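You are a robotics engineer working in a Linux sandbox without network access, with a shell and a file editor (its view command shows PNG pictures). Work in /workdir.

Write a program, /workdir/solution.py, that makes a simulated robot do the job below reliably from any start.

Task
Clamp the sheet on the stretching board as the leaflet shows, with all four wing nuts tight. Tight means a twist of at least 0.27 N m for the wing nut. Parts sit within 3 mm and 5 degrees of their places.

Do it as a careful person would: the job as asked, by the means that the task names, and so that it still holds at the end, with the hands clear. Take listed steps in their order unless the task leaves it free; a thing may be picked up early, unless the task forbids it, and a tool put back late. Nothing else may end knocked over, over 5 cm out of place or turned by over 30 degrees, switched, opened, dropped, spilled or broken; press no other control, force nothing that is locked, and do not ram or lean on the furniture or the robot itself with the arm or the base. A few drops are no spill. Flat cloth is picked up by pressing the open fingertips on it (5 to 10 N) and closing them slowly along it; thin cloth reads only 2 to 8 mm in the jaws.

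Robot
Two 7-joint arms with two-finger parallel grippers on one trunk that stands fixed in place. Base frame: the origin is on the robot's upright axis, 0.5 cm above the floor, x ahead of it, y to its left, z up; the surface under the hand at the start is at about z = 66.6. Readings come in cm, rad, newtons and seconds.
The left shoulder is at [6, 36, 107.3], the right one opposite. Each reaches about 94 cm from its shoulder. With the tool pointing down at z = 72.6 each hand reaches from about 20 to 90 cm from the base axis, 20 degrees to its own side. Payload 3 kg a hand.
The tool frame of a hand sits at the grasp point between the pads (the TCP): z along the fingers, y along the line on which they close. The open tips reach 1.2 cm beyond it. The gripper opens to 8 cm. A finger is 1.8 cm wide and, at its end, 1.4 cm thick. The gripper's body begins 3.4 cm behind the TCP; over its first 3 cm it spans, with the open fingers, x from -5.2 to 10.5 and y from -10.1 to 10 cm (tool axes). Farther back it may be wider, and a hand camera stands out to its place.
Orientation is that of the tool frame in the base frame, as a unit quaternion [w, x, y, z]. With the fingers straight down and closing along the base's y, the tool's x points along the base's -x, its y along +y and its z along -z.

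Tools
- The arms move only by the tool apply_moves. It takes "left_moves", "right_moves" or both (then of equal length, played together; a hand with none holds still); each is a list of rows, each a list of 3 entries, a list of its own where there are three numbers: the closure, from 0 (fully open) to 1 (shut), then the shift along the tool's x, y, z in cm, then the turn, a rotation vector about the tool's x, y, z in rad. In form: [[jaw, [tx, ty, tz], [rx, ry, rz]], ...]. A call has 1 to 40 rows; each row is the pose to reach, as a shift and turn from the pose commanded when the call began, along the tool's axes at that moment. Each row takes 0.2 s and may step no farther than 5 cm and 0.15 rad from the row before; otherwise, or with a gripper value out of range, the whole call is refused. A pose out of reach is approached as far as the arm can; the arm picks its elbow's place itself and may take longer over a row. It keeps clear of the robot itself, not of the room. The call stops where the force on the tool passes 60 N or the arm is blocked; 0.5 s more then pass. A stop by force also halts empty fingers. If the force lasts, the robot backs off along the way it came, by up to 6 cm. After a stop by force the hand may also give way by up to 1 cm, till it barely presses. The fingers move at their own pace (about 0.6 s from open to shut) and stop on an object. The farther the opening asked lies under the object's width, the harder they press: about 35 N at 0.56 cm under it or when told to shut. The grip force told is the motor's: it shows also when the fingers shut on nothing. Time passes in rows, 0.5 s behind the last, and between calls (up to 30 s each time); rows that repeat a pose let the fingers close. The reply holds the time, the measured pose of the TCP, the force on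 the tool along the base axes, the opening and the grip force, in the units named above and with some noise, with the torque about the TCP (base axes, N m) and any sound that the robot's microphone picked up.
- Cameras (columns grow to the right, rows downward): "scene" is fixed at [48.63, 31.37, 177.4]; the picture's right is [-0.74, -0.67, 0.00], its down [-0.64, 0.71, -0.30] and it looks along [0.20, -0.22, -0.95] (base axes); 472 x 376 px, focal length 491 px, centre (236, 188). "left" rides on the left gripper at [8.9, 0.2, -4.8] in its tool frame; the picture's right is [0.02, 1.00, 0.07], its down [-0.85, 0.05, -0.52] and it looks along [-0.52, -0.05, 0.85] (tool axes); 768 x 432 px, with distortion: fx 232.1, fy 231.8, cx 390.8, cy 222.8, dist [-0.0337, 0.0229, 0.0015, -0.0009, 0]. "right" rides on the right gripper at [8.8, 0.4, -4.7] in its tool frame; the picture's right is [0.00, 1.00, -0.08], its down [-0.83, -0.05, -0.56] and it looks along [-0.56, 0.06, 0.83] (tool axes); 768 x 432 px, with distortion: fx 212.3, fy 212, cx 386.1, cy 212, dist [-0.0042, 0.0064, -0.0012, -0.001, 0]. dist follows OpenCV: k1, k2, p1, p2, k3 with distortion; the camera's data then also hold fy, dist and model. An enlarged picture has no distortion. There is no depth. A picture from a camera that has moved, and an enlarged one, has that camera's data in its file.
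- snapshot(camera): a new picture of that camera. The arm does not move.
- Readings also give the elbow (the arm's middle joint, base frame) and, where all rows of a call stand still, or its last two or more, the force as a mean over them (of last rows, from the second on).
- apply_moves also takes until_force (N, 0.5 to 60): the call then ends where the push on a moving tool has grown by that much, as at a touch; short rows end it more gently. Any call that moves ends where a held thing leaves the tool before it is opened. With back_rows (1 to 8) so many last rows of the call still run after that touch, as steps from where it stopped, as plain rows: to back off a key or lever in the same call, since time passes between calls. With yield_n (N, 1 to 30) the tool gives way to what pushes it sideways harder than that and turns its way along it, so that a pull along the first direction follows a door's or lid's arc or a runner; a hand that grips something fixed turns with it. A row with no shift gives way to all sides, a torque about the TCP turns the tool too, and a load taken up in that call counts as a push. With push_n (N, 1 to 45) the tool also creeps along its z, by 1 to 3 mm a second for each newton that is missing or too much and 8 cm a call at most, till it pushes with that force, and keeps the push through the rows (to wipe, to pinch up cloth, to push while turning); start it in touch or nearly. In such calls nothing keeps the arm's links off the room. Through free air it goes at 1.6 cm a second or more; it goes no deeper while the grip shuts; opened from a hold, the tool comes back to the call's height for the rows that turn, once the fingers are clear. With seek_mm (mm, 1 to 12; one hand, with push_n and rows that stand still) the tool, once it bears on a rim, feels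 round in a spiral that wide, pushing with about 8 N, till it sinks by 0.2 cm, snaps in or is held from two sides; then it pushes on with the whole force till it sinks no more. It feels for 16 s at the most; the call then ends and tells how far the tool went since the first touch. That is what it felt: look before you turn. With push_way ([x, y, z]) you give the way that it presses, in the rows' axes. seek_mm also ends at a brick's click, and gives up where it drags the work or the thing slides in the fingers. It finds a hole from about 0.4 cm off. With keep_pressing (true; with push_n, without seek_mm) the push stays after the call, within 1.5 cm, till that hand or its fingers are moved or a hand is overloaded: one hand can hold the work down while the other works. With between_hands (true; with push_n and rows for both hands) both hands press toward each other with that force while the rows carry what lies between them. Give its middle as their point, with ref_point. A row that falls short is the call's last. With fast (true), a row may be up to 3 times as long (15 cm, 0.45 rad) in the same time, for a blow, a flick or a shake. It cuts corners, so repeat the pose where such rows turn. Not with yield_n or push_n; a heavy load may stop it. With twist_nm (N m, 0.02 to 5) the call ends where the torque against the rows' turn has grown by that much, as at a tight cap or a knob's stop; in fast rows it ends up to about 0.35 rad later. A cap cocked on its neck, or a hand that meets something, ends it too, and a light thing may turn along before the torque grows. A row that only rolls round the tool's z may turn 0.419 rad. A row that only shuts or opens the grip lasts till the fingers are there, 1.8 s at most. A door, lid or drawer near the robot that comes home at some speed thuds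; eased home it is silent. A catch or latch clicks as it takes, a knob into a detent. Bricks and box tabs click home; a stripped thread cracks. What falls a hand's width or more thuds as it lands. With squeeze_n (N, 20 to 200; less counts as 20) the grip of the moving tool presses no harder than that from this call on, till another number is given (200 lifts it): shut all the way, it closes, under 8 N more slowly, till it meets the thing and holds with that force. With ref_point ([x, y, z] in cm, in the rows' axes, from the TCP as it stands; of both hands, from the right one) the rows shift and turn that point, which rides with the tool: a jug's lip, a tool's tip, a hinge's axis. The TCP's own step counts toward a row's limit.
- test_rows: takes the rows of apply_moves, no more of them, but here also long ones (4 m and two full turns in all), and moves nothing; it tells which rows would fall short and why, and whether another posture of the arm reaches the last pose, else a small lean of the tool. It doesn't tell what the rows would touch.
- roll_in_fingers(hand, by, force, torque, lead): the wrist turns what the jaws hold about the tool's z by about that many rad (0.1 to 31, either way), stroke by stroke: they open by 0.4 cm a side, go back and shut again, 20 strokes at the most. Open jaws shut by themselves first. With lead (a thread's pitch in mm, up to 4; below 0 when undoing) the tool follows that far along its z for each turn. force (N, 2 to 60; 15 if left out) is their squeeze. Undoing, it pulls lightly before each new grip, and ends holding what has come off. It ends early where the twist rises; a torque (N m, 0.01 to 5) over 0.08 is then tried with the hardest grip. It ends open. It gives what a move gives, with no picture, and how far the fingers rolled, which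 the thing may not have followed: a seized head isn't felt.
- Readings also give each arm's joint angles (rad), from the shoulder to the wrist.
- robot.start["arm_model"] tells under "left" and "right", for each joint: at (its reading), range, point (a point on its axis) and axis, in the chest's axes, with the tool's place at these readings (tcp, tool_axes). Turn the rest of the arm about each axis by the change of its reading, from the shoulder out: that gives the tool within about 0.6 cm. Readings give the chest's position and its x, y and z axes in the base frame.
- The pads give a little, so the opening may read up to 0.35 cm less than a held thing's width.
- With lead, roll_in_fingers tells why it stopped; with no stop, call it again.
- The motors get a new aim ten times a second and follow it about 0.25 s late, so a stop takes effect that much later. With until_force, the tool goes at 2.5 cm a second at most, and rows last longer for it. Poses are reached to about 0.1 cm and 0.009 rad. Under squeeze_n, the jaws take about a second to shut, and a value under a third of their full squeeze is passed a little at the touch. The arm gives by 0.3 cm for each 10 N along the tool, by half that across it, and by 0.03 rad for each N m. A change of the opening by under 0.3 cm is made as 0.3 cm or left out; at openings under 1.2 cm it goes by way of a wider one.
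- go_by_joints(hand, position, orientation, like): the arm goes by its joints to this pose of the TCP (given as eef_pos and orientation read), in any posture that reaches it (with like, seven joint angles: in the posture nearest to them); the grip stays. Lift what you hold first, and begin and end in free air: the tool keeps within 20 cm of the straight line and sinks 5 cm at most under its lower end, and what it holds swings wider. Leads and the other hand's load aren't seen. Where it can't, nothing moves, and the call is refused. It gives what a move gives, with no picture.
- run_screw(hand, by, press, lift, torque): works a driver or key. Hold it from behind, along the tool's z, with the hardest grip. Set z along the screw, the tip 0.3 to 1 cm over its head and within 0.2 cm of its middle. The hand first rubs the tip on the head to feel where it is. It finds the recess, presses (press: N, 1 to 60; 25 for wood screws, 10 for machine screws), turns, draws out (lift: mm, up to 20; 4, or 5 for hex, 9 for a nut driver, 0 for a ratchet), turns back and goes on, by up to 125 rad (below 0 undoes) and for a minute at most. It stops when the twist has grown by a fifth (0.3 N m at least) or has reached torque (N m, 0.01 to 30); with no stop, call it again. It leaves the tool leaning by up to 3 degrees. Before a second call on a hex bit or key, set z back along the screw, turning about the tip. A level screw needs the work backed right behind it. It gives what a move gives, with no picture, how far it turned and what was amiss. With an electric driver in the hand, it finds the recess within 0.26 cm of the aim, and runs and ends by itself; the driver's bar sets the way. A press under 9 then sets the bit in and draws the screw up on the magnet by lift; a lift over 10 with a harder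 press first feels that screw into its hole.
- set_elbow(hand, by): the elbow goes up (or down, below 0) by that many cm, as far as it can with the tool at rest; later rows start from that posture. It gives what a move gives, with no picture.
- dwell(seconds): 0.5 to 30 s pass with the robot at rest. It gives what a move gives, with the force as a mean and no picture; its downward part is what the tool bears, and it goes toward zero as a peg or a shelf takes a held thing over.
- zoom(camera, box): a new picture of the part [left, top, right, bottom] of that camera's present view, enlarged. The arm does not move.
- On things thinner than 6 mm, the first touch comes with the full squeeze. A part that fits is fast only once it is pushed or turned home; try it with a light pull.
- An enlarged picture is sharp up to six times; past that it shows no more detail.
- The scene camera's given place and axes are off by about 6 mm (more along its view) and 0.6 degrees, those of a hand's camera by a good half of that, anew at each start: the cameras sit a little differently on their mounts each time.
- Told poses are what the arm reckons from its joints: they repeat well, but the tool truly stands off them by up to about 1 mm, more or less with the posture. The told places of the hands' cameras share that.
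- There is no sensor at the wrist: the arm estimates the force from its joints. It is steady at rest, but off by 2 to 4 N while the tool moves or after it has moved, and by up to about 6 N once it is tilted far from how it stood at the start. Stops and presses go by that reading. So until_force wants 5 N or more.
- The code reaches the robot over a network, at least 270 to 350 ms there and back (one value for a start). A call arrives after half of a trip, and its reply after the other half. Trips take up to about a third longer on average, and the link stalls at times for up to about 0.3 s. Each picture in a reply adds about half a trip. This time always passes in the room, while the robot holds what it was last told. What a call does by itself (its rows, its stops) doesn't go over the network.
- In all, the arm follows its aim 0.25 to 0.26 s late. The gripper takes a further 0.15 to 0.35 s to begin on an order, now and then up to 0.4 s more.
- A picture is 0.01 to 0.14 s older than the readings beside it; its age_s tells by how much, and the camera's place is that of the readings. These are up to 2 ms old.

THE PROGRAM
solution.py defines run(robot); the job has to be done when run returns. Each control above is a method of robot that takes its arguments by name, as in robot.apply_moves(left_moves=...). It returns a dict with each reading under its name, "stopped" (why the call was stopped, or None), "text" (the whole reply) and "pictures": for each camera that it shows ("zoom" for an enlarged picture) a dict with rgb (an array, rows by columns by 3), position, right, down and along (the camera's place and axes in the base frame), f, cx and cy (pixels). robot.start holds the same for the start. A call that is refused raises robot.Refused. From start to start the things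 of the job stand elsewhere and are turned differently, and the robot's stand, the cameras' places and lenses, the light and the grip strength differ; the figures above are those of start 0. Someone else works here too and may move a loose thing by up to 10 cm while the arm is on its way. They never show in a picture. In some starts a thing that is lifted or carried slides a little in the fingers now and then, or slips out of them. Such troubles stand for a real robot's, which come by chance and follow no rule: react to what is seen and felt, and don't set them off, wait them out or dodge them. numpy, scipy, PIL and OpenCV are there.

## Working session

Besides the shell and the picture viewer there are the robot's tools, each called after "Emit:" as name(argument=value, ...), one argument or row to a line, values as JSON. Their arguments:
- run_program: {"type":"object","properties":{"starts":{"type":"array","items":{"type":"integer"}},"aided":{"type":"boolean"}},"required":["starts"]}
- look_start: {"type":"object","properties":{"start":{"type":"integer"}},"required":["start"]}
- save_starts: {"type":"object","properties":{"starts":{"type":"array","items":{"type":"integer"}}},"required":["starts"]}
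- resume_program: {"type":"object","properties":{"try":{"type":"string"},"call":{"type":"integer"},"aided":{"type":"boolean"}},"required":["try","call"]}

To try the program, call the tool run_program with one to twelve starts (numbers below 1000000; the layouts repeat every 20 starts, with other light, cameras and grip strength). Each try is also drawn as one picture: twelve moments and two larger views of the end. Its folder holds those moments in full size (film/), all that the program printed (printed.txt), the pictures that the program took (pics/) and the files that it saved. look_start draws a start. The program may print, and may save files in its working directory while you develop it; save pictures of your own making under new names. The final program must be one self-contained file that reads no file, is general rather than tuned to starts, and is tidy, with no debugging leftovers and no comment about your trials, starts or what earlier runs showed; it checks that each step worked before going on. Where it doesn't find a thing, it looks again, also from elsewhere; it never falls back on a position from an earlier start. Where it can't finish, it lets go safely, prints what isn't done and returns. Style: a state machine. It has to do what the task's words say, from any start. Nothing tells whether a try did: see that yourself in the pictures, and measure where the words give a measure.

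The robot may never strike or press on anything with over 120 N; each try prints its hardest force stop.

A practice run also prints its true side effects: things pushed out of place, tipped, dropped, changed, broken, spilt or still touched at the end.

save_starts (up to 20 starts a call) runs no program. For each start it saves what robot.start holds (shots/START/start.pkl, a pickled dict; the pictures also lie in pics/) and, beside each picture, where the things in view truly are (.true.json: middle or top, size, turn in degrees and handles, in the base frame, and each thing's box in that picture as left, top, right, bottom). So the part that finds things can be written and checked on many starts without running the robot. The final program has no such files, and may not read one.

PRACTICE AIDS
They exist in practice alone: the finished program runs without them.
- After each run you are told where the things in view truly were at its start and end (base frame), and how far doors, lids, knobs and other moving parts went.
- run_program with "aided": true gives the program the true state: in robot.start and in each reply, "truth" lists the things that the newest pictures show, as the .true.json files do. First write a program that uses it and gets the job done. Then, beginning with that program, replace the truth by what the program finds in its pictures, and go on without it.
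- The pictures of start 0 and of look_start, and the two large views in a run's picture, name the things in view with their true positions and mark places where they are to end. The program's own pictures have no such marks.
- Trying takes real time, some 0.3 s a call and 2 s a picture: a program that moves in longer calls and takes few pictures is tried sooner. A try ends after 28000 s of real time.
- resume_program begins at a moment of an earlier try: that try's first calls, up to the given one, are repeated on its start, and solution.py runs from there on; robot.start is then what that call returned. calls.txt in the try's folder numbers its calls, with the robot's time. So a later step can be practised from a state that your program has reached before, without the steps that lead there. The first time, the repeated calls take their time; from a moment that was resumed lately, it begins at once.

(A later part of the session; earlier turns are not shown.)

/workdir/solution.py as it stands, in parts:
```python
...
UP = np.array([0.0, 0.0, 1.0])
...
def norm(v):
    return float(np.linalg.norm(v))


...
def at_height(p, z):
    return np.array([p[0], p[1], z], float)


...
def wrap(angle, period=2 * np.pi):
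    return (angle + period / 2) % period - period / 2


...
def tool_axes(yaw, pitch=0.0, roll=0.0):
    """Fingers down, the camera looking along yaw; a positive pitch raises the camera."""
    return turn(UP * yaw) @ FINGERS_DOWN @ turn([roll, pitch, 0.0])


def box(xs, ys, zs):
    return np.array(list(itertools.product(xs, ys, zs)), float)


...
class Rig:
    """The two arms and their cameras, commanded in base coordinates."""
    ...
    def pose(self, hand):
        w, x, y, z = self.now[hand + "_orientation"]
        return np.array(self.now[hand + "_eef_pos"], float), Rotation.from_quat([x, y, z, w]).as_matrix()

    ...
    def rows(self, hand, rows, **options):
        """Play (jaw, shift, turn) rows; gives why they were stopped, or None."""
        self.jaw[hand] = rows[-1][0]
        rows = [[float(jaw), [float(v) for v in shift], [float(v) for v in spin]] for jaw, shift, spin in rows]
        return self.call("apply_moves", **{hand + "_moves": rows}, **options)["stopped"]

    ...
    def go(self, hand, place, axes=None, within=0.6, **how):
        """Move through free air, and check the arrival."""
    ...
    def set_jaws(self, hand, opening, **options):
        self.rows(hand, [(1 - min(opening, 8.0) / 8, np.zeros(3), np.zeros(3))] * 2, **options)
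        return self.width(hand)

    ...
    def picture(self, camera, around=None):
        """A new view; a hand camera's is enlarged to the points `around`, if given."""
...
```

```bash
cd /workdir && cat src/a_core.py src/b_sheet.py
```

```text
import itertools

import cv2
import numpy as np
from scipy.optimize import least_squares
from scipy.spatial.transform import Rotation

# ------------------------------------------------------------------ geometry

HANDS = ("left", "right")
SIDE = {"left": 1, "right": -1}
OTHER = {"left": "right", "right": "left"}
UP = np.array([0.0, 0.0, 1.0])
FINGERS_DOWN = np.diag([-1.0, 1.0, -1.0])
TIP = 1.2  # how far the fingertips reach beyond the TCP


def norm(v):
    return float(np.linalg.norm(v))


def unit(v):
    return np.asarray(v, float) / max(norm(v), 1e-9)


def flat(v):
    return np.array([v[0], v[1], 0.0])


def at_height(p, z):
    return np.array([p[0], p[1], z], float)


def heading(angle):
    return np.array([np.cos(angle), np.sin(angle), 0.0])


def bearing(v):
    return float(np.arctan2(v[1], v[0]))


def wrap(angle, period=2 * np.pi):
    return (angle + period / 2) % period - period / 2


def turn(vector):
    return cv2.Rodrigues(np.asarray(vector, float))[0]


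def turn_vector(matrix):
    return Rotation.from_matrix(matrix).as_rotvec()


def tool_axes(yaw, pitch=0.0, roll=0.0):
    """Fingers down, the camera looking along yaw; a positive pitch raises the camera."""
    return turn(UP * yaw) @ FINGERS_DOWN @ turn([roll, pitch, 0.0])


def box(xs, ys, zs):
    return np.array(list(itertools.product(xs, ys, zs)), float)


def ring(radius, z, count=24):
    a = np.arange(count) * 2 * np.pi / count
    return np.column_stack([radius * np.cos(a), radius * np.sin(a), np.full(count, z)])


def placed(parts, origin, axes):
    return [origin + part @ axes.T for part in parts]


def meeting_point(rays):
    """The point nearest to all (origin, direction) rays, and its largest miss."""
    across = [np.eye(3) - np.outer(d, d) for _, d in rays]
    point = np.linalg.lstsq(sum(across), sum(a @ o for a, (o, _) in zip(across, rays)), rcond=None)[0]
    return point, max(norm(a @ (point - o)) for a, (o, _) in zip(across, rays))


# ------------------------------------------------------------------ pictures


class View:
    """A picture as a pinhole view. `fix` corrects the told camera pose, in the camera's axes."""

    def __init__(self, picture, fix=np.zeros(6)):
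        self.rgb = np.ascontiguousarray(picture["rgb"], np.uint8)
        self.size = np.array(self.rgb.shape[1::-1])
        self.focal = np.array([picture["f"], picture.get("fy", picture["f"])], float)
        self.centre = np.array([picture["cx"], picture["cy"]]) - 0.5
        self.free = np.ones(self.rgb.shape[:2], np.uint8)
        if picture.get("dist") is not None:
            k = np.array([[self.focal[0], 0, self.centre[0]], [0, self.focal[1], self.centre[1]], [0, 0, 1]])
            maps = cv2.initUndistortRectifyMap(
                k, np.asarray(picture["dist"], float), None, k, tuple(self.size), cv2.CV_32FC1)
            self.rgb = cv2.remap(self.rgb, *maps, cv2.INTER_CUBIC, borderMode=cv2.BORDER_REPLICATE)
            self.free = cv2.remap(self.free, *maps, cv2.INTER_NEAREST)
        self.smooth = cv2.GaussianBlur(self.rgb.astype(np.float32), (0, 0), 0.9)
        self.told_place = np.array(picture["position"], float)
        self.told_axes = Rotation.from_matrix(
            np.column_stack([picture[name] for name in ("right", "down", "along")])).as_matrix()
        self.correct(fix)

    def correct(self, fix):
        self.place = self.told_place + self.told_axes @ fix[:3]
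        self.axes = self.told_axes @ turn(fix[3:])

    def depth(self, points):
        return (np.asarray(points) - self.place) @ self.axes[:, 2]

    def project(self, points):
        local = (np.asarray(points) - self.place) @ self.axes
        return self.centre + self.focal * local[..., :2] / np.maximum(local[..., 2:], 0.3)

    def ray(self, pixels):
        xy = (np.asarray(pixels, float) - self.centre) / self.focal
        d = xy @ self.axes[:, :2].T + self.axes[:, 2]
        return d / np.linalg.norm(d, axis=-1, keepdims=True)

    def on_level(self, pixels, z):
        d = self.ray(pixels)
        return self.place + d * (z - self.place[2]) / np.minimum(d[..., 2:], -0.02)

    def px_per_cm(self, point):
        return self.focal[0] / max(float(self.depth(point)), 1.0)

    def shows(self, points):
        """Which of the points lie in the picture and are not masked."""
        seen = sample(self.free, self.project(points), cv2.INTER_NEAREST, cv2.BORDER_CONSTANT)
        return (seen > 0) & (self.depth(points) > 0.5)

    def cover(self, parts, grow=0):
        """The mask of the pixels that the convex parts cover."""
        mask = np.zeros(self.free.shape, np.uint8)
        for part in parts:
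            hull = cv2.convexHull(np.round(np.clip(self.project(part), -2e4, 2e4)).astype(np.int32))
            cv2.fillConvexPoly(mask, hull, 1)
            if grow:
                cv2.polylines(mask, [hull], True, 1, 2 * int(grow))
        return mask

    def mask_out(self, parts):
        self.free = self.free & (1 - self.cover(parts))


def sample(image, pixels, how=cv2.INTER_LINEAR, border=cv2.BORDER_REPLICATE):
    pixels = np.asarray(pixels, np.float32)
    grid = pixels.reshape(-1, pixels.shape[-2] if pixels.ndim > 1 else 1, 2)
    return cv2.remap(image, grid, None, how, borderMode=border).reshape(pixels.shape[:-1] + image.shape[2:])


def yellowness(rgb):
    return np.log((0.5 * (rgb[..., 0] + rgb[..., 1]) + 6.0) / (rgb[..., 2] + 6.0))


def redness(rgb):
    return np.log((rgb[..., 0] + 6.0) / (rgb[..., 1] + 6.0))


def contrast(a, b):
    """How unlike two colours are; a change of tint counts more than one of shade."""
    mean = 0.5 * (a + b) + 8.0
    level = np.linalg.norm(mean, axis=-1, keepdims=True)
    step = (b - a) / level
    shade = np.sum(step * mean / level, axis=-1) ** 2
    return np.sqrt(shade + 9.0 * np.maximum(np.sum(step * step, axis=-1) - shade, 0.0))


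def to_yellower(inner, outer):
    return contrast(inner, outer) * (yellowness(outer) > yellowness(inner))


def to_greyer(inner, outer):
    return contrast(inner, outer) * (yellowness(outer) < yellowness(inner))


def to_brighter(inner, outer):
    return np.maximum((outer - inner).mean(axis=-1), 0.0) / 100.0


def outline(view, parts, spacing):
    """Points along the outline of a union of convex parts: vertex weights and outward normals."""
    starts = np.cumsum([0] + [len(part) for part in parts])
    vertices = np.vstack(parts)
    pixels, depth = view.project(vertices), np.maximum(view.depth(vertices), 0.3)
    hulls = []
    for first, last in zip(starts, starts[1:]):
        a = first + cv2.convexHull(pixels[first:last].astype(np.float32), returnPoints=False).ravel()
        b = np.roll(a, -1)
        step = pixels[b] - pixels[a]
        length = np.linalg.norm(step, axis=1) + 1e-9
        hulls.append((a, b, length, np.column_stack([step[:, 1], -step[:, 0]]) / length[:, None]))
    all_weights, all_normals = [], []
    for a, b, length, normal in hulls:
        ends = np.cumsum(length)
        along = np.arange(spacing / 2, ends[-1], max(spacing, ends[-1] / 600))
        edge = np.searchsorted(ends, along)
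        share = 1 - (ends[edge] - along) / length[edge]
        share = share * depth[a[edge]] / (share * depth[a[edge]] + (1 - share) * depth[b[edge]])
        weights = np.zeros((len(edge), len(vertices)))
        weights[np.arange(len(edge)), a[edge]] = 1 - share
        weights[np.arange(len(edge)), b[edge]] += share
        spots = view.project(weights @ vertices)
        keep = np.ones(len(edge), bool)
        for other, _, _, other_normal in hulls:
            if other is not a:
                keep &= (spots @ other_normal.T - np.sum(pixels[other] * other_normal, axis=1)).max(axis=1) > 0.3
        all_weights.append(weights[keep])
        all_normals.append(normal[edge][keep])
    return np.vstack(all_weights), np.vstack(all_normals)


class Edges:
    """The picture's edges found within `reach` pixels of a model's outline."""

    def __init__(self, view, parts, reach, strength=contrast, wanted=None, floor=0.04):
        weights, normals = outline(view, parts, 4.0)
        points = weights @ np.vstack(parts)
        keep = view.shows(points) if len(points) else np.zeros(0, bool)
        if wanted is not None:
            keep &= wanted(points)
        self.view, self.tried = view, int(keep.sum())
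        self.weights, self.normals, self.found = weights[keep], normals[keep], view.project(points[keep])
        if self.tried:
            self._search(reach, strength, floor)

    def _search(self, reach, strength, floor):
        steps = np.arange(-np.ceil(reach) - 1.5, np.ceil(reach) + 1.6, 0.5)
        lines = self.found[:, None] + self.normals[:, None] * steps[:, None]
        sideways = self.normals[:, None, ::-1] * [1.4, -1.4]
        colour = sum(sample(self.view.smooth, lines + k * sideways) for k in (-1, 0, 1)) / 3
        free = sample(self.view.free, lines, cv2.INTER_NEAREST, cv2.BORDER_CONSTANT)
        power = strength(colour[:, :-4], colour[:, 4:]) * free[:, :-4] * free[:, 4:]
        before, here, after, steps = power[:, :-2], power[:, 1:-1], power[:, 2:], steps[3:-3]
        peaks = here * (here >= before) * (here > after) * (here > floor)
        rows, best = np.arange(len(here)), np.argmax(peaks * np.exp(-(steps / reach) ** 2), axis=1)
        before, here, after = before[rows, best], here[rows, best], after[rows, best]
        offset = steps[best] + 0.25 * (after - before) / np.maximum(2 * here - before - after, 1e-6)
        good = peaks[rows, best] > 0
        self.found = (self.found + self.normals * offset[:, None])[good]
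        self.weights, self.normals = self.weights[good], self.normals[good]

    def misses(self, parts):
        return np.sum((self.view.project(self.weights @ np.vstack(parts)) - self.found) * self.normals, axis=1)

    def support(self, parts, within=1.5):
        return float(np.sum(np.abs(self.misses(parts)) < within)) / max(self.tried, 8)


def robust_fit(misses, start, prior, spread, scale):
    """Parameters near `prior` that make most of the misses small."""
    def residuals(x):
        m = misses(prior + x * spread)
        return np.concatenate([np.sign(m) * np.sqrt(np.log1p((m / scale) ** 2)), x])
    return prior + spread * least_squares(residuals, (start - prior) / spread, method="lm", max_nfev=25 * len(prior),
                                          xtol=1e-4, ftol=1e-4).x


def fit_outline(views, shape, guess, spread, reaches, **search):
    """Fit the parameters of shape() to the views. Reaches are in cm; also gives each view's support."""
    guess, spread = np.array(guess, float), np.array(spread, float)
    x = guess
    for reach in reaches:
        parts = shape(x)
        reach_px = [max(2.5, reach * view.px_per_cm(parts[0].mean(axis=0))) for view in views]
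        edges = [Edges(view, parts, px, **search) for view, px in zip(views, reach_px)]

        def misses(y):
            moved = shape(y)
            return np.concatenate([e.misses(moved) for e in edges])
        x = robust_fit(misses, x, guess, spread, max(0.7, 0.25 * np.mean(reach_px)))
    return x, [e.support(shape(x), 0.6 * px) for e, px in zip(edges, reach_px)]


# ------------------------------------------------------------------ the sheet, and the cameras' true mounts

SHEET = np.array([22.05, 15.45])  # at scale 1, as are the other sizes of the kit
PAD_FACE = box([0.9], [-0.83, 0.83], [-0.6, 0.93])  # the black side of the shut pads, in tool axes


def sheet_shape(x):
    """x: middle (3), yaw of the long side, length, width."""
    return placed([box([-x[4] / 2, x[4] / 2], [-x[5] / 2, x[5] / 2], [0])], x[:3], turn(UP * x[3]))


def spot_sheet(view):
    """The sheet in one view, its distance judged from its size; None if it isn't seen whole."""
    best, best_score = None, 0.0
    for image in (view.smooth[..., 2], -yellowness(view.smooth), view.smooth[..., 2] - 250 * yellowness(view.smooth)):
        for level in np.linspace(*np.percentile(image, [35, 99.7]), 16):
            mask = cv2.morphologyEx((image > level).astype(np.uint8) & view.free, cv2.MORPH_OPEN, np.ones((3, 3)))
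            for contour in cv2.findContours(mask, cv2.RETR_LIST, cv2.CHAIN_APPROX_SIMPLE)[0]:
                if cv2.contourArea(contour) < 900 or view.ray(contour[:, 0])[:, 2].max() > -0.2:
                    continue
                rim = (view.on_level(contour[:, 0], view.place[2] - 30.0) - view.place)[:, :2].astype(np.float32)
                middle, (a, b), angle = cv2.minAreaRect(rim)
                yaw = np.radians(angle) + (np.pi / 2 if b > a else 0.0)
                a, b = max(a, b), min(a, b)
                misshape = abs(np.log(a / b * SHEET[1] / SHEET[0])) + 1 - cv2.contourArea(rim) / (a * b)
                grow = 1.1 * np.sqrt(SHEET.prod() / (a * b))
                x = np.r_[view.place + grow * np.r_[middle, -30.0], yaw, grow * a, grow * b]
                if misshape > 0.2 or not (20 < x[0] < 110 and abs(x[1]) < 60 and 40 < x[2] < 115):
                    continue
                weights, _ = outline(view, sheet_shape(x), 4.0)
                inner, outer = (sample(view.smooth, view.project(weights @ sheet_shape(x + [0, 0, 0, 0, d, d])[0]))
                                for d in (-2.4, 1.8))
                framed = np.mean((yellowness(outer) > yellowness(inner) + 0.06) & (outer[:, 2] < inner[:, 2])
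                                 & (outer[:, 0] > 0.6 * inner[:, 0]) & (outer[:, 1] < 1.1 * inner[:, 1]))
                if framed > 0.7 and framed - 2 * misshape > best_score:
                    best, best_score = x, framed - 2 * misshape
    return best


def fit_mounts(views, pads, sheet, fixes, reaches):
    """Fit the sheet and the cameras' mount corrections; also gives the least support of each hand's views.

    views: {hand: views of the sheet}; pads: {hand: (view, tool place, tool axes) with the jaws shut}.
    """
    prior = np.r_[sheet, np.zeros(14)]
    spread = np.r_[3, 3, 3, 0.1, 3, 3, ([0.3] * 3 + [0.004] * 3 + [0.1]) * 2]
    x = np.r_[sheet, fixes["left"], 0, fixes["right"], 0]
    where = {"left": 6, "right": 13}
    faces = {hand: placed([PAD_FACE], place, axes) for hand, (_, place, axes) in pads.items()}

    def apply(y):
        for hand, at in where.items():
            for view in views[hand] + list(pads.get(hand, ())[:1]):
                view.correct(y[at:at + 6])
        return sheet_shape(y)
    for reach in reaches:
        parts = apply(x)
        edges = [(hand, Edges(view, parts, max(2.5, reach * view.px_per_cm(x[:3])), to_yellower))
                 for hand in HANDS for view in views[hand]]
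        pad_edges = {hand: Edges(view, faces[hand], 0.6 * reach * view.px_per_cm(place), to_brighter,
                                 lambda points: (points - place) @ axes[:, 2] > -0.4)
                     for hand, (view, place, axes) in pads.items()}

        def misses(y):
            moved = apply(y)
            return np.concatenate([e.misses(moved) + y[where[hand] + 6] for hand, e in edges]
                                  + [0.5 * e.misses(faces[hand]) for hand, e in pad_edges.items()])
        x = robust_fit(misses, x, prior, spread, max(1.2, 4 * reach))
    parts = apply(x)
    support = {hand: [e.support(parts, 2.5) for h, e in edges if h == hand] for hand in HANDS}
    for hand, e in pad_edges.items():
        support[hand].append(e.support(faces[hand], 4.0))
    return x[:6], {hand: x[at:at + 6] for hand, at in where.items()}, support
```

```bash
cd /workdir && cat src/c_rig.py dev/exp1.py dev/lib.py dev/truth.py dev/mont.py; ls runs dev tmp | head -100
```

```text
# ------------------------------------------------------------------ the robot


class Trouble(Exception):
    """A step didn't work out; the state machine looks again and retries."""


def shoulder(hand):
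    return np.array([6.0, 36.0 * SIDE[hand], 107.3])


def reach_left(hand, place, axes=FINGERS_DOWN):
    """By how many cm the arm could stretch farther than it must for this pose."""
    back = shoulder(hand) - (place - 20.7 * axes[:, 2])
    along = back @ axes[:, 2]
    return 71.9 - np.hypot(along, np.sqrt(max(back @ back - along ** 2, 0.0)) - 8.8)


def lean_and_yaw(hand, place, axes):
    """The tool's lean from upright, its yaw unwrapped into the wrist's range, and the turn left there."""
    tip = np.cross(-UP, axes[:, 2])
    lean = unit(tip) * np.arctan2(norm(tip), -axes[2, 2])
    middle = bearing(place - shoulder(hand)) - SIDE[hand] * np.pi / 4
    off = wrap(bearing(-(turn(-lean) @ axes)[:, 0]) - middle)
    return lean, middle + off, 2.86 - abs(off)


def finger_parts(width):
    """The fingers and the underside of the gripper in tool axes, a little too large."""
    parts = [box([-1.6, 1.6], [-10, 10], [-3.2, -8])]
    for side in (1, -1):
        face = width / 2 - 0.05
        parts.append(box([-1, 1], [side * face, side * (face + 1.55)], [-0.7, TIP]))
        parts.append(np.vstack([box([-1, 1], [side * (face + 0.7), side * (face + 1.8)], [-0.5]),
                                box([-1.2, 1.2], [side * (face + 1.2), side * (face + 3.0)], [-3.4])]))
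    return parts


class Rig:
    """The two arms and their cameras, commanded in base coordinates."""

    def __init__(self, robot):
        self.robot = robot
        self.now = dict(robot.start)
        self.jaw = {hand: float(np.clip(1 - self.width(hand) / 8, 0, 1)) for hand in HANDS}
        self.fix = {camera: np.zeros(6) for camera in HANDS + ("scene",)}
        self.mounts = {hand: [] for hand in HANDS}
        self.lens = {}

    def call(self, control, **arguments):
        try:
            reply = getattr(self.robot, control)(**arguments)
        except self.robot.Refused as refusal:
            raise Trouble(f"{control} was refused: {refusal}") from refusal
        self.now.update(reply)
        return reply

    def pose(self, hand):
        w, x, y, z = self.now[hand + "_orientation"]
        return np.array(self.now[hand + "_eef_pos"], float), Rotation.from_quat([x, y, z, w]).as_matrix()

    def width(self, hand):
        return float(self.now[hand + "_gripper_width"])

    def force(self, hand):
        return np.array(self.now[hand + "_force"], float)

    def rows(self, hand, rows, **options):
        """Play (jaw, shift, turn) rows; gives why they were stopped, or None."""
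        self.jaw[hand] = rows[-1][0]
        rows = [[float(jaw), [float(v) for v in shift], [float(v) for v in spin]] for jaw, shift, spin in rows]
        return self.call("apply_moves", **{hand + "_moves": rows}, **options)["stopped"]

    def move(self, hand, place, axes=None, step=3.5, hold=0, opening=None, **options):
        """Go in a straight line, `step` cm a row; gives why that was stopped, or None."""
        jaw = self.jaw[hand] if opening is None else 1 - min(opening, 8.0) / 8
        for _ in range(4):
            start, start_axes = self.pose(hand)
            axes = start_axes if axes is None else axes
            lean0, yaw0, _ = lean_and_yaw(hand, start, start_axes)
            lean1, yaw1, _ = lean_and_yaw(hand, place, axes)
            count = int(max(norm(place - start) / step, np.hypot(norm(lean1 - lean0), yaw1 - yaw0) / 0.115)) + 1
            shares = [(i + 1) / count for i in range(min(count, 40 - hold))]
            shares = [s for s in shares if s * (abs(yaw1 - yaw0) + norm(lean1 - lean0)) < 3.0]
            rows = [(jaw, start_axes.T @ (place - start) * s,
                     turn_vector(start_axes.T @ turn(lean0 + s * (lean1 - lean0)) @ tool_axes(yaw0 + s * (yaw1 - yaw0))))
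                    for s in shares]
            stopped = self.rows(hand, rows + rows[-1:] * (hold if len(rows) == count else 0), **options)
            if stopped or len(rows) == count:
                return stopped
        return "the arm doesn't get there"

    def go(self, hand, place, axes=None, within=0.6, **how):
        """Move through free air, and check the arrival."""
        axes = self.pose(hand)[1] if axes is None else axes
        for _ in range(3):
            stopped = self.move(hand, place, axes, **how)
            if stopped:
                raise Trouble(stopped)
            here, here_axes = self.pose(hand)
            miss = max(norm(here - place), 8 * norm(turn_vector(here_axes.T @ axes)))
            if miss < within:
                return
        if miss > max(within, 0.4):
            raise Trouble(f"the {hand} hand fell short by {miss:.1f} cm")

    def touch_down(self, hand, lowest, force=6.0, step=0.2):
        """Sink straight down, to the height `lowest` at most; tells whether something was met."""
        return self.move(hand, at_height(self.pose(hand)[0], lowest), step=step, until_force=force) is not None

    def set_jaws(self, hand, opening, **options):
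        self.rows(hand, [(1 - min(opening, 8.0) / 8, np.zeros(3), np.zeros(3))] * 2, **options)
        return self.width(hand)

    def mount(self, hand):
        """The camera's corrected place and axes in the tool frame."""
        place = np.mean([m[0] for m in self.mounts[hand]], axis=0)
        axes = Rotation.from_matrix(np.mean([m[1] for m in self.mounts[hand]], axis=0)).as_matrix()
        return place + axes @ self.fix[hand][:3], axes @ turn(self.fix[hand][3:])

    def tool_in(self, hand, view):
        """The tool's pose when the view was taken; the camera's data are finer than the readings."""
        place, axes = self.mount(hand)
        tool = view.axes @ axes.T
        return view.place - tool @ place, tool

    def picture(self, camera, around=None):
        """A new view; a hand camera's is enlarged to the points `around`, if given."""
        if around is None:
            view = View(self.call("snapshot", camera=camera)["pictures"][camera], self.fix[camera])
            self.lens[camera] = view
        else:
            reply = self.call("zoom", camera=camera, box=self._frame(camera, around))
            view = View(reply["pictures"]["zoom"], self.fix[camera])
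        if camera in HANDS:
            place, axes = self.pose(camera)
            if len(self.mounts[camera]) < 8:
                self.mounts[camera].append((axes.T @ (view.told_place - place), axes.T @ view.told_axes))
            view.mask_out(placed(finger_parts(self.width(camera)), place, axes))
        return view

    def _frame(self, hand, points):
        (place, axes), (eye, eye_axes), lens = self.pose(hand), self.mount(hand), self.lens[hand]
        local = ((points - place) @ axes - eye) @ eye_axes
        pixels = lens.centre + lens.focal * local[:, :2] / np.maximum(local[:, 2:], 0.5)
        low = np.clip(pixels.min(axis=0), 0, lens.size - 40)
        high = np.clip(pixels.max(axis=0), low + 40, lens.size)
        return [int(v) for v in (*low, *high)]

    def view_place(self, hand, target, axes, distance, rise=0.08):
        """Where the TCP is when the camera sees the target from that distance, a little above its middle."""
        eye, eye_axes = self.mount(hand)
        return target - axes @ (eye + distance * eye_axes @ unit([0, -rise, 1]))

import pickle
np.set_printoptions(precision=3,suppress=True,linewidth=170)
def run(robot):
    rig=Rig(robot); h='right'; log=[]
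    def near(name,P): return min([t for t in rig.now['truth'] if t['name']==name],key=lambda t:norm(np.array(t['centre'])-P))
    def tr(t): return (t['centre'],t['yaw'],t['tilt'])
    def show(tag):
        r=rig.now; print(tag,r['clock'],r[h+'_eef_pos'],r[h+'_force'],r[h+'_moment'],r[h+'_gripper_width'],r[h+'_grasp_force'],r[h+'_joint angles'][6],(r['stopped'] or '')[:90])
    bd=near('stretching board',0); zt=bd['foot_top_z'][0]; kz=bd['size'][2]/4.1; k=bd['size'][0]/26.4; T0=rig.now['truth']
    C=np.r_[bd['centre'][:2],zt+1.75*kz]; sheet=np.r_[C,np.radians(bd['yaw']),SHEET*k]
    for c in HANDS: rig.picture(c)
    rig.go('left',np.array([32,42,zt+27.]))
    views={'left':[],'right':[]}
    for yaw,a,r,D in ((0,.26,0,28),(1,.14,0,25),(0,-.2,0,22),(-1,.14,0,25),(0,.2,-.35,21)):
        R=tool_axes(.4+yaw,a,r); rig.go(h,rig.view_place(h,C,R,D),R,hold=2); views[h].append(rig.picture(h,sheet_shape(sheet+[0,0,0,0,2,2])[0]))
    sheet,fx,sup=fit_mounts(views,{},sheet,rig.fix,(1.2,.6,.3,.1)); print(sheet,fx[h],np.round(sup[h],2)); rig.fix.update(fx)
    rig.go(h,C+[-3,0,7],tool_axes(.4,.3),opening=0,hold=3); p,R=rig.pose(h)
    v=rig.picture(h,p+box([-1,1],[-1.5,1.5],[-1,1.5])@R.T); v.free[:]=1
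    sheet,fx,sup=fit_mounts(views,{h:(v,*rig.tool_in(h,v))},sheet,rig.fix,(.5,.25,.1)); print(sheet,fx[h],np.round(sup[h],2)); rig.fix.update(fx)
    A=turn(UP*sheet[3]); C=sheet[:3]
    def stud_shape(x): return [x+np.vstack([ring(.26*k,-1.9),ring(.26*k,-.11),ring(.185*k,0)])]
    def stud(S,yaw,low=1.7):
        vs=[]
        for s in (-1,1):
            R=tool_axes(yaw); rig.go(h,S+UP*3.2-heading(yaw)*2.5+s*4.5*R[:,1],R,hold=2,opening=0); vs.append(rig.picture(h,S+box([-1.3,1.3],[-1.3,1.3],[-2,.5])))
        x,sup=fit_outline(vs,stud_shape,S,[.3]*3,(.3,.15,.06,.03),wanted=lambda P:P[:,2]>S[2]-low); print('stud',x,x-S,np.round(sup,2)); return x
    W,H=2.43*k,1.39*kz
    def bar_parts(kind):
        L=(25.28 if kind=='long' else 18.72)*k/2
        return [box([-L+W,L-W],[-W/2,W/2],[0,H]),box([-L,L],[-W/2,W/2],[H/2,H] if kind=='long' else [0,H/2])]
    def place(kind,Sn,Sf):
        yaw=bearing(Sf-Sn); Sn,Sf=stud(Sn,yaw,1.4),stud(Sf,yaw,1.4); yaw=bearing(Sf-Sn); print('spacing',norm(flat(Sf-Sn))/k)
        t=min([t for t in T0 if t['name']==kind+' clamp bar'],key=lambda t:t['centre'][1]); L=t['size'][0]/2
        by=wrap(np.radians(t['yaw']),np.pi); off=L-8.0; R=tool_axes(by); g=at_height(t['centre']-heading(by)*off,t['foot_top_z'][0]+TIP+.15)
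        zc=Sn[2]+2.8
        rig.go(h,at_height(g,zc),R,opening=W+.8); rig.go(h,g+UP*2,R,within=.08); rig.touch_down(h,g[2]); show('down')
        rig.set_jaws(h,0,squeeze_n=200); show('shut'); zb=rig.pose(h)[0][2]-t['foot_top_z'][0]
        rig.go(h,at_height(g,zc),step=2)
        R=tool_axes(yaw); M=(Sn+Sf)/2; inward=unit(flat(C-M))
        rig.go(h,at_height(M-heading(yaw)*(off-2.5)+inward*5,zc),R,hold=2)
        x=np.array([-off,0,zb,0,0,0.])
        def inhand(x):
            p,R=rig.pose(h); v=rig.picture(h,p+box([0,9.5],[-2,2],[0,1])@R.T); p,R=rig.tool_in(h,v)
            shape=lambda x: placed(bar_parts(kind),p+R@x[:3],R@turn(x[3:])@FINGERS_DOWN)
            y,sup=fit_outline([v],shape,x,[.5,.1,.1,.01,.03,.02],(.4,.15,.06,.03)); print('inhand',y,sup,tr(near(kind+' clamp bar',p)))
            log.append((v,shape(y))); return y,p,R
        x,p,R=inhand(x)
        B=turn(UP*yaw); Rt=B@(turn(x[3:])@FINGERS_DOWN).T; lap=H/2 if kind=='long' else 0
        pt=at_height(M,M[2]+.4-lap)-Rt@x[:3]
        rig.go(h,pt+UP*1,Rt); rig.go(h,pt,Rt,within=.04,hold=1,step=.5)
        for i in range(3):
            y,p,R=inhand(x); e=turn_vector(R.T@Rt); print('err',pt-p,e)
            if norm(pt-p)<.03 and abs(e[2])<.001: break
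            rig.rows(h,[(1,R.T@(pt-p),e)]*3)
        rig.touch_down(h,pt[2]-1,force=8,step=.08); show('in'); y,p,R=inhand(x); print('err',pt-p,turn_vector(R.T@Rt))
        rig.touch_down(h,C[2]+x[2]-.2,force=8,step=.15); show('in2'); print('left',rig.pose(h)[0][2]-C[2]-x[2]); inhand(x)
        rig.set_jaws(h,W+1); rig.go(h,at_height(pt,zc+1)); rig.picture(h); print(tr(near(kind+' clamp bar',p)),tr(near('stretching board',0)))
    studs=sorted([C+A@[11.43*k*i,8.15*k*j,2.33*kz] for i in (1,-1) for j in (1,-1)],key=lambda s:s[1])
    rn,rf=sorted(studs[:2],key=lambda s:s[0]); ln,lf=sorted(studs[2:],key=lambda s:s[0])
    place('short',rn,rf); place('long',rn,ln)
    ims=[]
    for v,parts in log:
        im=v.rgb.copy(); w,n=outline(v,parts,8.)
        for u in v.project(w@np.vstack(parts)):
            if abs(u).max()<3000: cv2.circle(im,tuple(np.round(u).astype(int)),1,(0,255,0),-1)
        cv2.imwrite('o%02d.png'%len(ims),im[...,::-1]); ims.append(0)
    # a nut
    t=min([t for t in T0 if t['name']=='wing nut'],key=lambda t:t['centre'][1]); a=-.42
    for i in range(2):
        c=np.array(t['centre']); ax=np.radians(t['yaw']-90); R=tool_axes(ax+np.pi,a); hh=1.2*np.cos(a)+.9*abs(np.sin(a))
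        p=c+heading(ax)*.45-R[:,2]*(hh-.67)/np.cos(a); rig.go(h,p+UP*6,R,opening=4.6); rig.picture(h); t=near('wing nut',c)
    rig.go(h,p,R,step=1); rig.set_jaws(h,0,squeeze_n=25); rig.go(h,p+UP*7)
    rig.go(h,C+UP*7,tool_axes(0)); rig.go(h,C+UP*5,tool_axes(-1.2,.88)); rig.touch_down(h,C[2]+1); rig.set_jaws(h,5); rig.go(h,C+UP*6)
    for yaw in (-1.2,0.4,1.2,1.94):
        R=tool_axes(yaw); rig.go(h,C+UP*4,R,hold=2,opening=8); rig.picture(h,C+box([-2.2,2.2],[-2.2,2.2],[0,2]))
    t=near('wing nut',C); print(tr(t))
    S=stud(rn,.4,.8)
    print('STATE',dict(S=S.tolist(),fix=rig.fix[h].tolist(),nut=t['centre'],yaw=t['yaw'],C=C.tolist()))
import glob,pickle,sys,time
for f in sorted(glob.glob('/workdir/src/[a-y]*.py')): exec(compile(open(f).read(),f,'exec'))
np.set_printoptions(precision=3,suppress=True,linewidth=170)
def Rq(q): return Rotation.from_quat([q[1],q[2],q[3],q[0]]).as_matrix()
def draw(view,parts,col=(0,255,0),im=None):
    im=view.rgb.copy() if im is None else im
    w,n=outline(view,parts,3.0)
    for u in view.project(w@np.vstack(parts)):
        if abs(u).max()<5000: cv2.circle(im,tuple(np.round(u).astype(int)),1 if view.focal[0]>500 else 0,col,-1)
    return im
def sheet_of(ims,cols,w,out='/workdir/tmp/m.png'):
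    ims=[cv2.resize(i,(w,int(w*ims[0].shape[0]/ims[0].shape[1])),interpolation=cv2.INTER_AREA) for i in ims]
    while len(ims)%cols: ims.append(ims[0]*0)
    cv2.imwrite(out,np.vstack([np.hstack(ims[i:i+cols]) for i in range(0,len(ims),cols)])[...,::-1])
def crop(view,im,P,half):
    u=view.project(P); r=half*view.px_per_cm(P)
    return cv2.warpAffine(im,np.array([[150/r,0,150-u[0]*150/r],[0,150/r,150-u[1]*150/r]]),(300,300))
import json,pickle,numpy as np
def things(i):
    seen={}
    for c in ['scene','left','right']:
        for t in json.load(open(f'/workdir/shots/{i}/pics/000_{c}.true.json'))['things']:
            seen[(t['name'],tuple(t.get('centre',[])))]=t
    return [seen[k] for k in sorted(seen)]
import sys,cv2,numpy as np
# mont.py out cols width files...
out,cols,w=sys.argv[1],int(sys.argv[2]),int(sys.argv[3])
ims=[]
for f in sys.argv[4:]:
    im=cv2.imread(f); im=cv2.resize(im,(w,int(im.shape[0]*w/im.shape[1])),interpolation=cv2.INTER_AREA)
    cv2.putText(im,f.split('/')[-1][:-4],(3,14),0,.5,(0,0,255),1); ims.append(im)
h=max(i.shape[0] for i in ims)
ims=[np.pad(i,((0,h-i.shape[0]),(0,0),(0,0))) for i in ims]
while len(ims)%cols: ims.append(np.zeros_like(ims[0]))
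cv2.imwrite(out,np.vstack([np.hstack(ims[i:i+cols]) for i in range(0,len(ims),cols)]))
dev:
base.py
chk.py
exp1.py
lib.py
mont.py
ortho.py
t1.py
t2.py
truth.py

runs:
002_start1
003_start0
005_start0
006_start7
007_start7
008_start7
009_start0
009_start10
009_start14
009_start2
009_start3
009_start9
010_start7

tmp:
cal0.pkl
cal10.pkl
cal14.pkl
cal2.pkl
cal3.pkl
cal9.pkl
m.png
o.png
sc0.png
sc1.png
```

```bash
cd /workdir && tail -5 runs/010_start7/calls.txt | cut -c1-200; tail -4 runs/010_start7/printed.txt; cat > dev/exp2.py <<'EOF'

import pickle
np.set_printoptions(precision=3,suppress=True,linewidth=170)
def run(robot):
    robot.start.update(robot.dwell(seconds=.5))
    rig=Rig(robot); h='right'
    rig.fix[h]=np.array([-0.2210,0.0939,0.3732,-0.00213,-0.00092,0.00917]); rig.picture(h); rig.picture('scene')
    S=np.array([40.80,-4.73,68.36]); C=np.array([50.69,5.92,66.145]); k=1.034; kz=.93
    def near(name,P): return min([t for t in rig.now['truth'] if t['name']==name],key=lambda t:norm(np.array(t['centre'])-P))
    def show(tag,full=False):
        r=rig.now; print(tag,r['clock'],r[h+'_eef_pos'],r[h+'_force'],r[h+'_moment'],r[h+'_gripper_width'],r[h+'_grasp_force'],r[h+'_joint angles'][6],(r['stopped'] or '')[:200])
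        if full: print(r['text'])
    t=near('wing nut',C); print(t)
    yaw=np.radians(t['yaw']+90); yaw=1.9+wrap(yaw-1.9,np.pi); R=tool_axes(yaw); g=at_height(t['centre'],C[2]+1.6)
    rig.go(h,g+UP*4,R,opening=4.4); rig.go(h,g+UP*2,R,hold=1); rig.go(h,g,R,step=1,hold=1); show('at'); rig.picture(h,g+box([-2,2],[-2,2],[-1.6,0]))
    rig.set_jaws(h,0,squeeze_n=200); show('shut'); rig.picture(h,g+box([-2,2],[-2,2],[-1.6,0]))
    rig.go(h,g+UP*4); p,_=rig.pose(h); rig.picture(h,p+box([-2,2],[-2,2],[-1.6,0]))
    R=tool_axes(2.8); top=S+UP*1.6
    rig.go(h,top+UP*1.5,R); rig.go(h,top+UP*.3,R,step=.5,hold=2); show('over'); p,_=rig.pose(h); rig.picture(h,p+box([-2,2],[-2,2],[-2.6,0])); print(near('wing nut',S))
    Z=np.zeros(3)
    rig.rows(h,[(1,Z,Z)]*6,push_n=8); show('push',1); rig.picture(h,p+box([-2,2],[-2,2],[-2.6,0])); print(near('wing nut',S))
    for i in range(14):
        st=rig.rows(h,[(1,Z,UP*np.pi*(j+1)/10) for j in range(10)],push_n=6,twist_nm=.35); show('turn',i==0)
        rig.set_jaws(h,4.4); show('open')
        rig.picture(h,p+box([-2,2],[-2,2],[-2.6,0])); t=near('wing nut',S); print(t if i<2 or st else (t['centre'],t['yaw'],t['tilt']))
        if st: break
        rig.rows(h,[(rig.jaw[h],Z,-UP*np.pi*(j+1)/8) for j in range(8)])
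        rig.set_jaws(h,0); show('shut')
    rig.go(h,top+UP*5); rig.picture('scene'); print(near('stretching board',0))
EOF
cat src/[a-c]*.py dev/exp2.py > solution.py
```

```text
99 163.0 s zoom
100 167.2 s apply_moves
101 167.5 s zoom
102 169.5 s apply_moves
103 169.9 s zoom
([42.4, 7.0, 66.8], -97.0, 0) ([50.7, 5.9, 66.4], 83.0, 0)
([50.5, 6.3, 67.0], -159.0, 0)
stud [40.802 -4.728 68.379] [ 0.056 -0.075  0.074] [0.88 1.  ]
STATE {'S': [40.80208239603219, -4.72766402440527, 68.37861255846916], 'fix': [-0.22104317444581778, 0.09391869554387786, 0.3731547019444677, -0.0021297167037233463, -0.0009158224856628069, 0.009174559387663936], 'nut': [50.5, 6.3, 67.0], 'yaw': -159.0, 'C': [50.69456005616772, 5.919048456282585, 66.14509391427427]}
```

Emit:
resume_program(
  try="runs/010_start7",
  call=103,
  aided=true,
)

```text
start 7: the program ran to its end; ended at 236 s after 41 calls; force stops 0; side effects: none; picture: runs/011_start7/film.png
truly, at the start (base frame, cm): stretching board middle [50.7, 5.9, 66.4], turned 83.0 degrees; short clamp bar middle [47.2, 31.6, 65.7], turned -177.0 degrees; long clamp bar middle [48.2, 25.7, 65.7], turned 4.0 degrees; short clamp bar middle [43.1, -27.8, 65.7], turned -167.0 degrees; long clamp bar middle [44.0, -21.8, 65.7], turned -173.0 degrees; wing nut middle [61.2, 31.1, 65.7], turned 81.0 degrees; wing nut middle [46.3, 37.4, 65.7], turned -169.0 degrees; wing nut middle [56.6, -28.1, 65.7], turned -26.0 degrees; wing nut middle [49.3, -38.9, 65.2], turned 26.0 degrees; clamp bar tray middle [49.3, 31.8, 65.1], turned -90.0 degrees; stretcher leaflet middle [78.0, 4.7, 76.1], turned -105.0 degrees; wing nut tray middle [44.2, -26.1, 65.1], turned -83.0 degrees
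truly, at the end (base frame, cm): stretching board middle [50.6, 5.9, 66.4], turned 82.0 degrees; short clamp bar middle [47.2, 31.6, 65.7], turned -177.0 degrees; long clamp bar middle [48.2, 25.7, 65.7], turned 4.0 degrees; short clamp bar middle [49.1, -5.9, 66.8], turned 172.0 degrees; long clamp bar middle [42.3, 7.1, 66.8], turned -97.0 degrees; wing nut middle [61.2, 31.1, 65.7], turned 81.0 degrees; wing nut middle [46.3, 37.4, 65.7], turned -169.0 degrees; wing nut middle [56.4, -28.0, 65.7], turned -26.0 degrees; wing nut middle [40.8, -4.7, 68.6], turned -133.0 degrees; wing nut tray middle [44.2, -26.1, 65.1], turned -83.0 degrees; clamp bar tray middle [49.3, 31.8, 65.1], turned -90.0 degrees; stretcher leaflet middle [78.0, 4.7, 76.1], turned -105.0 degrees
truly, parts that move: teal mailer left inner wall turns from 90 (shut) to 0 (open) degrees: -0 at the start, -0 to -0 on the way, -0 at the end
[-0.2, -1.1, 0.1]
left_moment: [0.26, 0.1, 0.08]
left_gripper_width: 8.01
left_grasp_force: 0.0
left_joint angles: [-1.042, -1.028, 1.11, 3.033, 1.056, 1.08, -0.932]
left_elbow: [-0.29, 10.49, 126.69]
right_eef_pos: [40.94, -4.77, 69.47]
right_orientation: [0.004, 0.177, 0.984, -0.001]
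right_force: [4.0, -3.3, 3.3]
right_moment: [0.02, 0.14, 0.32]
right_gripper_width: 3.25
right_grasp_force: 36.7
right_joint angles: [0.75, 0.651, -0.016, 2.386, 0.012, 0.101, 1.082]
right_elbow: [24.91, -18.6, 127.4]
right joints allow a turn about the tool's z of: [1.92, -5.585]
chest position: [0.01, -0.0, 107.3]
chest axes: [[1.0, 0.0, 0.0], [0.0, 1.0, -0.0001], [0.0, 0.0001, 1.0]]
open 195.3 [40.94, -4.78, 69.47] [0.1, -0.6, -0.5] [-0.01, 0.03, 0.24] 4.45 0.1 1.084 
{'name': 'wing nut', 'centre': [40.8, -4.7, 68.7], 'size': [3.4, 1.3, 1.6], 'yaw': 70.0, 'tilt': 0, 'foot_top_z': [67.9, 69.5]}
shut 200.4 [40.77, -4.71, 69.28] [0.7, 0.0, -0.3] [0.16, 0.26, 0.19] 3.25 36.5 -1.286 
turn 203.4 [40.94, -4.76, 69.25] [3.1, -4.8, 4.9] [-0.01, 0.21, 0.12] 3.25 37.0 1.061 
open 205.3 [40.94, -4.77, 69.24] [0.1, -0.3, 0.0] [0.01, 0.13, 0.12] 4.45 0.1 1.059 
{'name': 'wing nut', 'centre': [40.8, -4.7, 68.6], 'size': [3.4, 1.3, 1.6], 'yaw': -111.0, 'tilt': 0, 'foot_top_z': [67.8, 69.4]}
shut 210.7 [40.78, -4.71, 69.04] [-0.4, 0.6, -0.1] [0.03, 0.0, 0.21] 3.25 36.6 -1.279 
turn 213.8 [40.91, -4.77, 69.0] [-0.4, -3.8, 5.6] [-0.05, 0.05, 0.1] 3.25 36.8 1.044 
open 215.9 [40.9, -4.77, 69.0] [-0.5, -1.0, 0.1] [-0.03, -0.01, 0.1] 4.45 0.0 1.042 
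([40.8, -4.7, 68.6], 69.0, 0)
shut 221.0 [40.77, -4.73, 68.78] [-3.0, 1.3, -0.2] [-0.03, -0.27, 0.17] 3.25 36.8 -1.272 
turn 224.0 [40.92, -4.79, 68.72] [0.9, -5.0, 5.5] [-0.07, 0.0, 0.14] 3.25 36.7 1.047 
open 225.9 [40.92, -4.79, 68.73] [-0.8, 0.0, 0.0] [-0.07, -0.08, 0.15] 4.45 0.1 1.047 
([40.8, -4.7, 68.6], -111.0, 0)
shut 230.7 [40.78, -4.72, 68.65] [-0.3, -2.6, 8.5] [0.09, 0.09, 0.07] 3.22 36.9 -1.29 
turn 232.0 [40.76, -4.71, 68.67] [2.5, 0.1, -0.7] [-0.07, 0.06, 0.08] 3.25 37.0 -0.951 stopped in row 3 (right hand): the torque grew by the amount asked; the commanded pose is now the measured one
open 233.5 [40.75, -4.7, 68.67] [0.8, 0.6, -0.8] [0.07, 0.04, 0.06] 4.45 0.0 -0.949 
{'name': 'wing nut', 'centre': [40.8, -4.7, 68.6], 'size': [3.4, 1.3, 1.6], 'yaw': -133.0, 'tilt': 0, 'foot_top_z': [67.7, 69.4]}
{'name': 'stretching board', 'centre': [50.6, 5.9, 66.4], 'size': [27.3, 20.6, 3.8], 'yaw': 82.0, 'tilt': 0, 'foot_top_z': [64.5, 68.3]}
```

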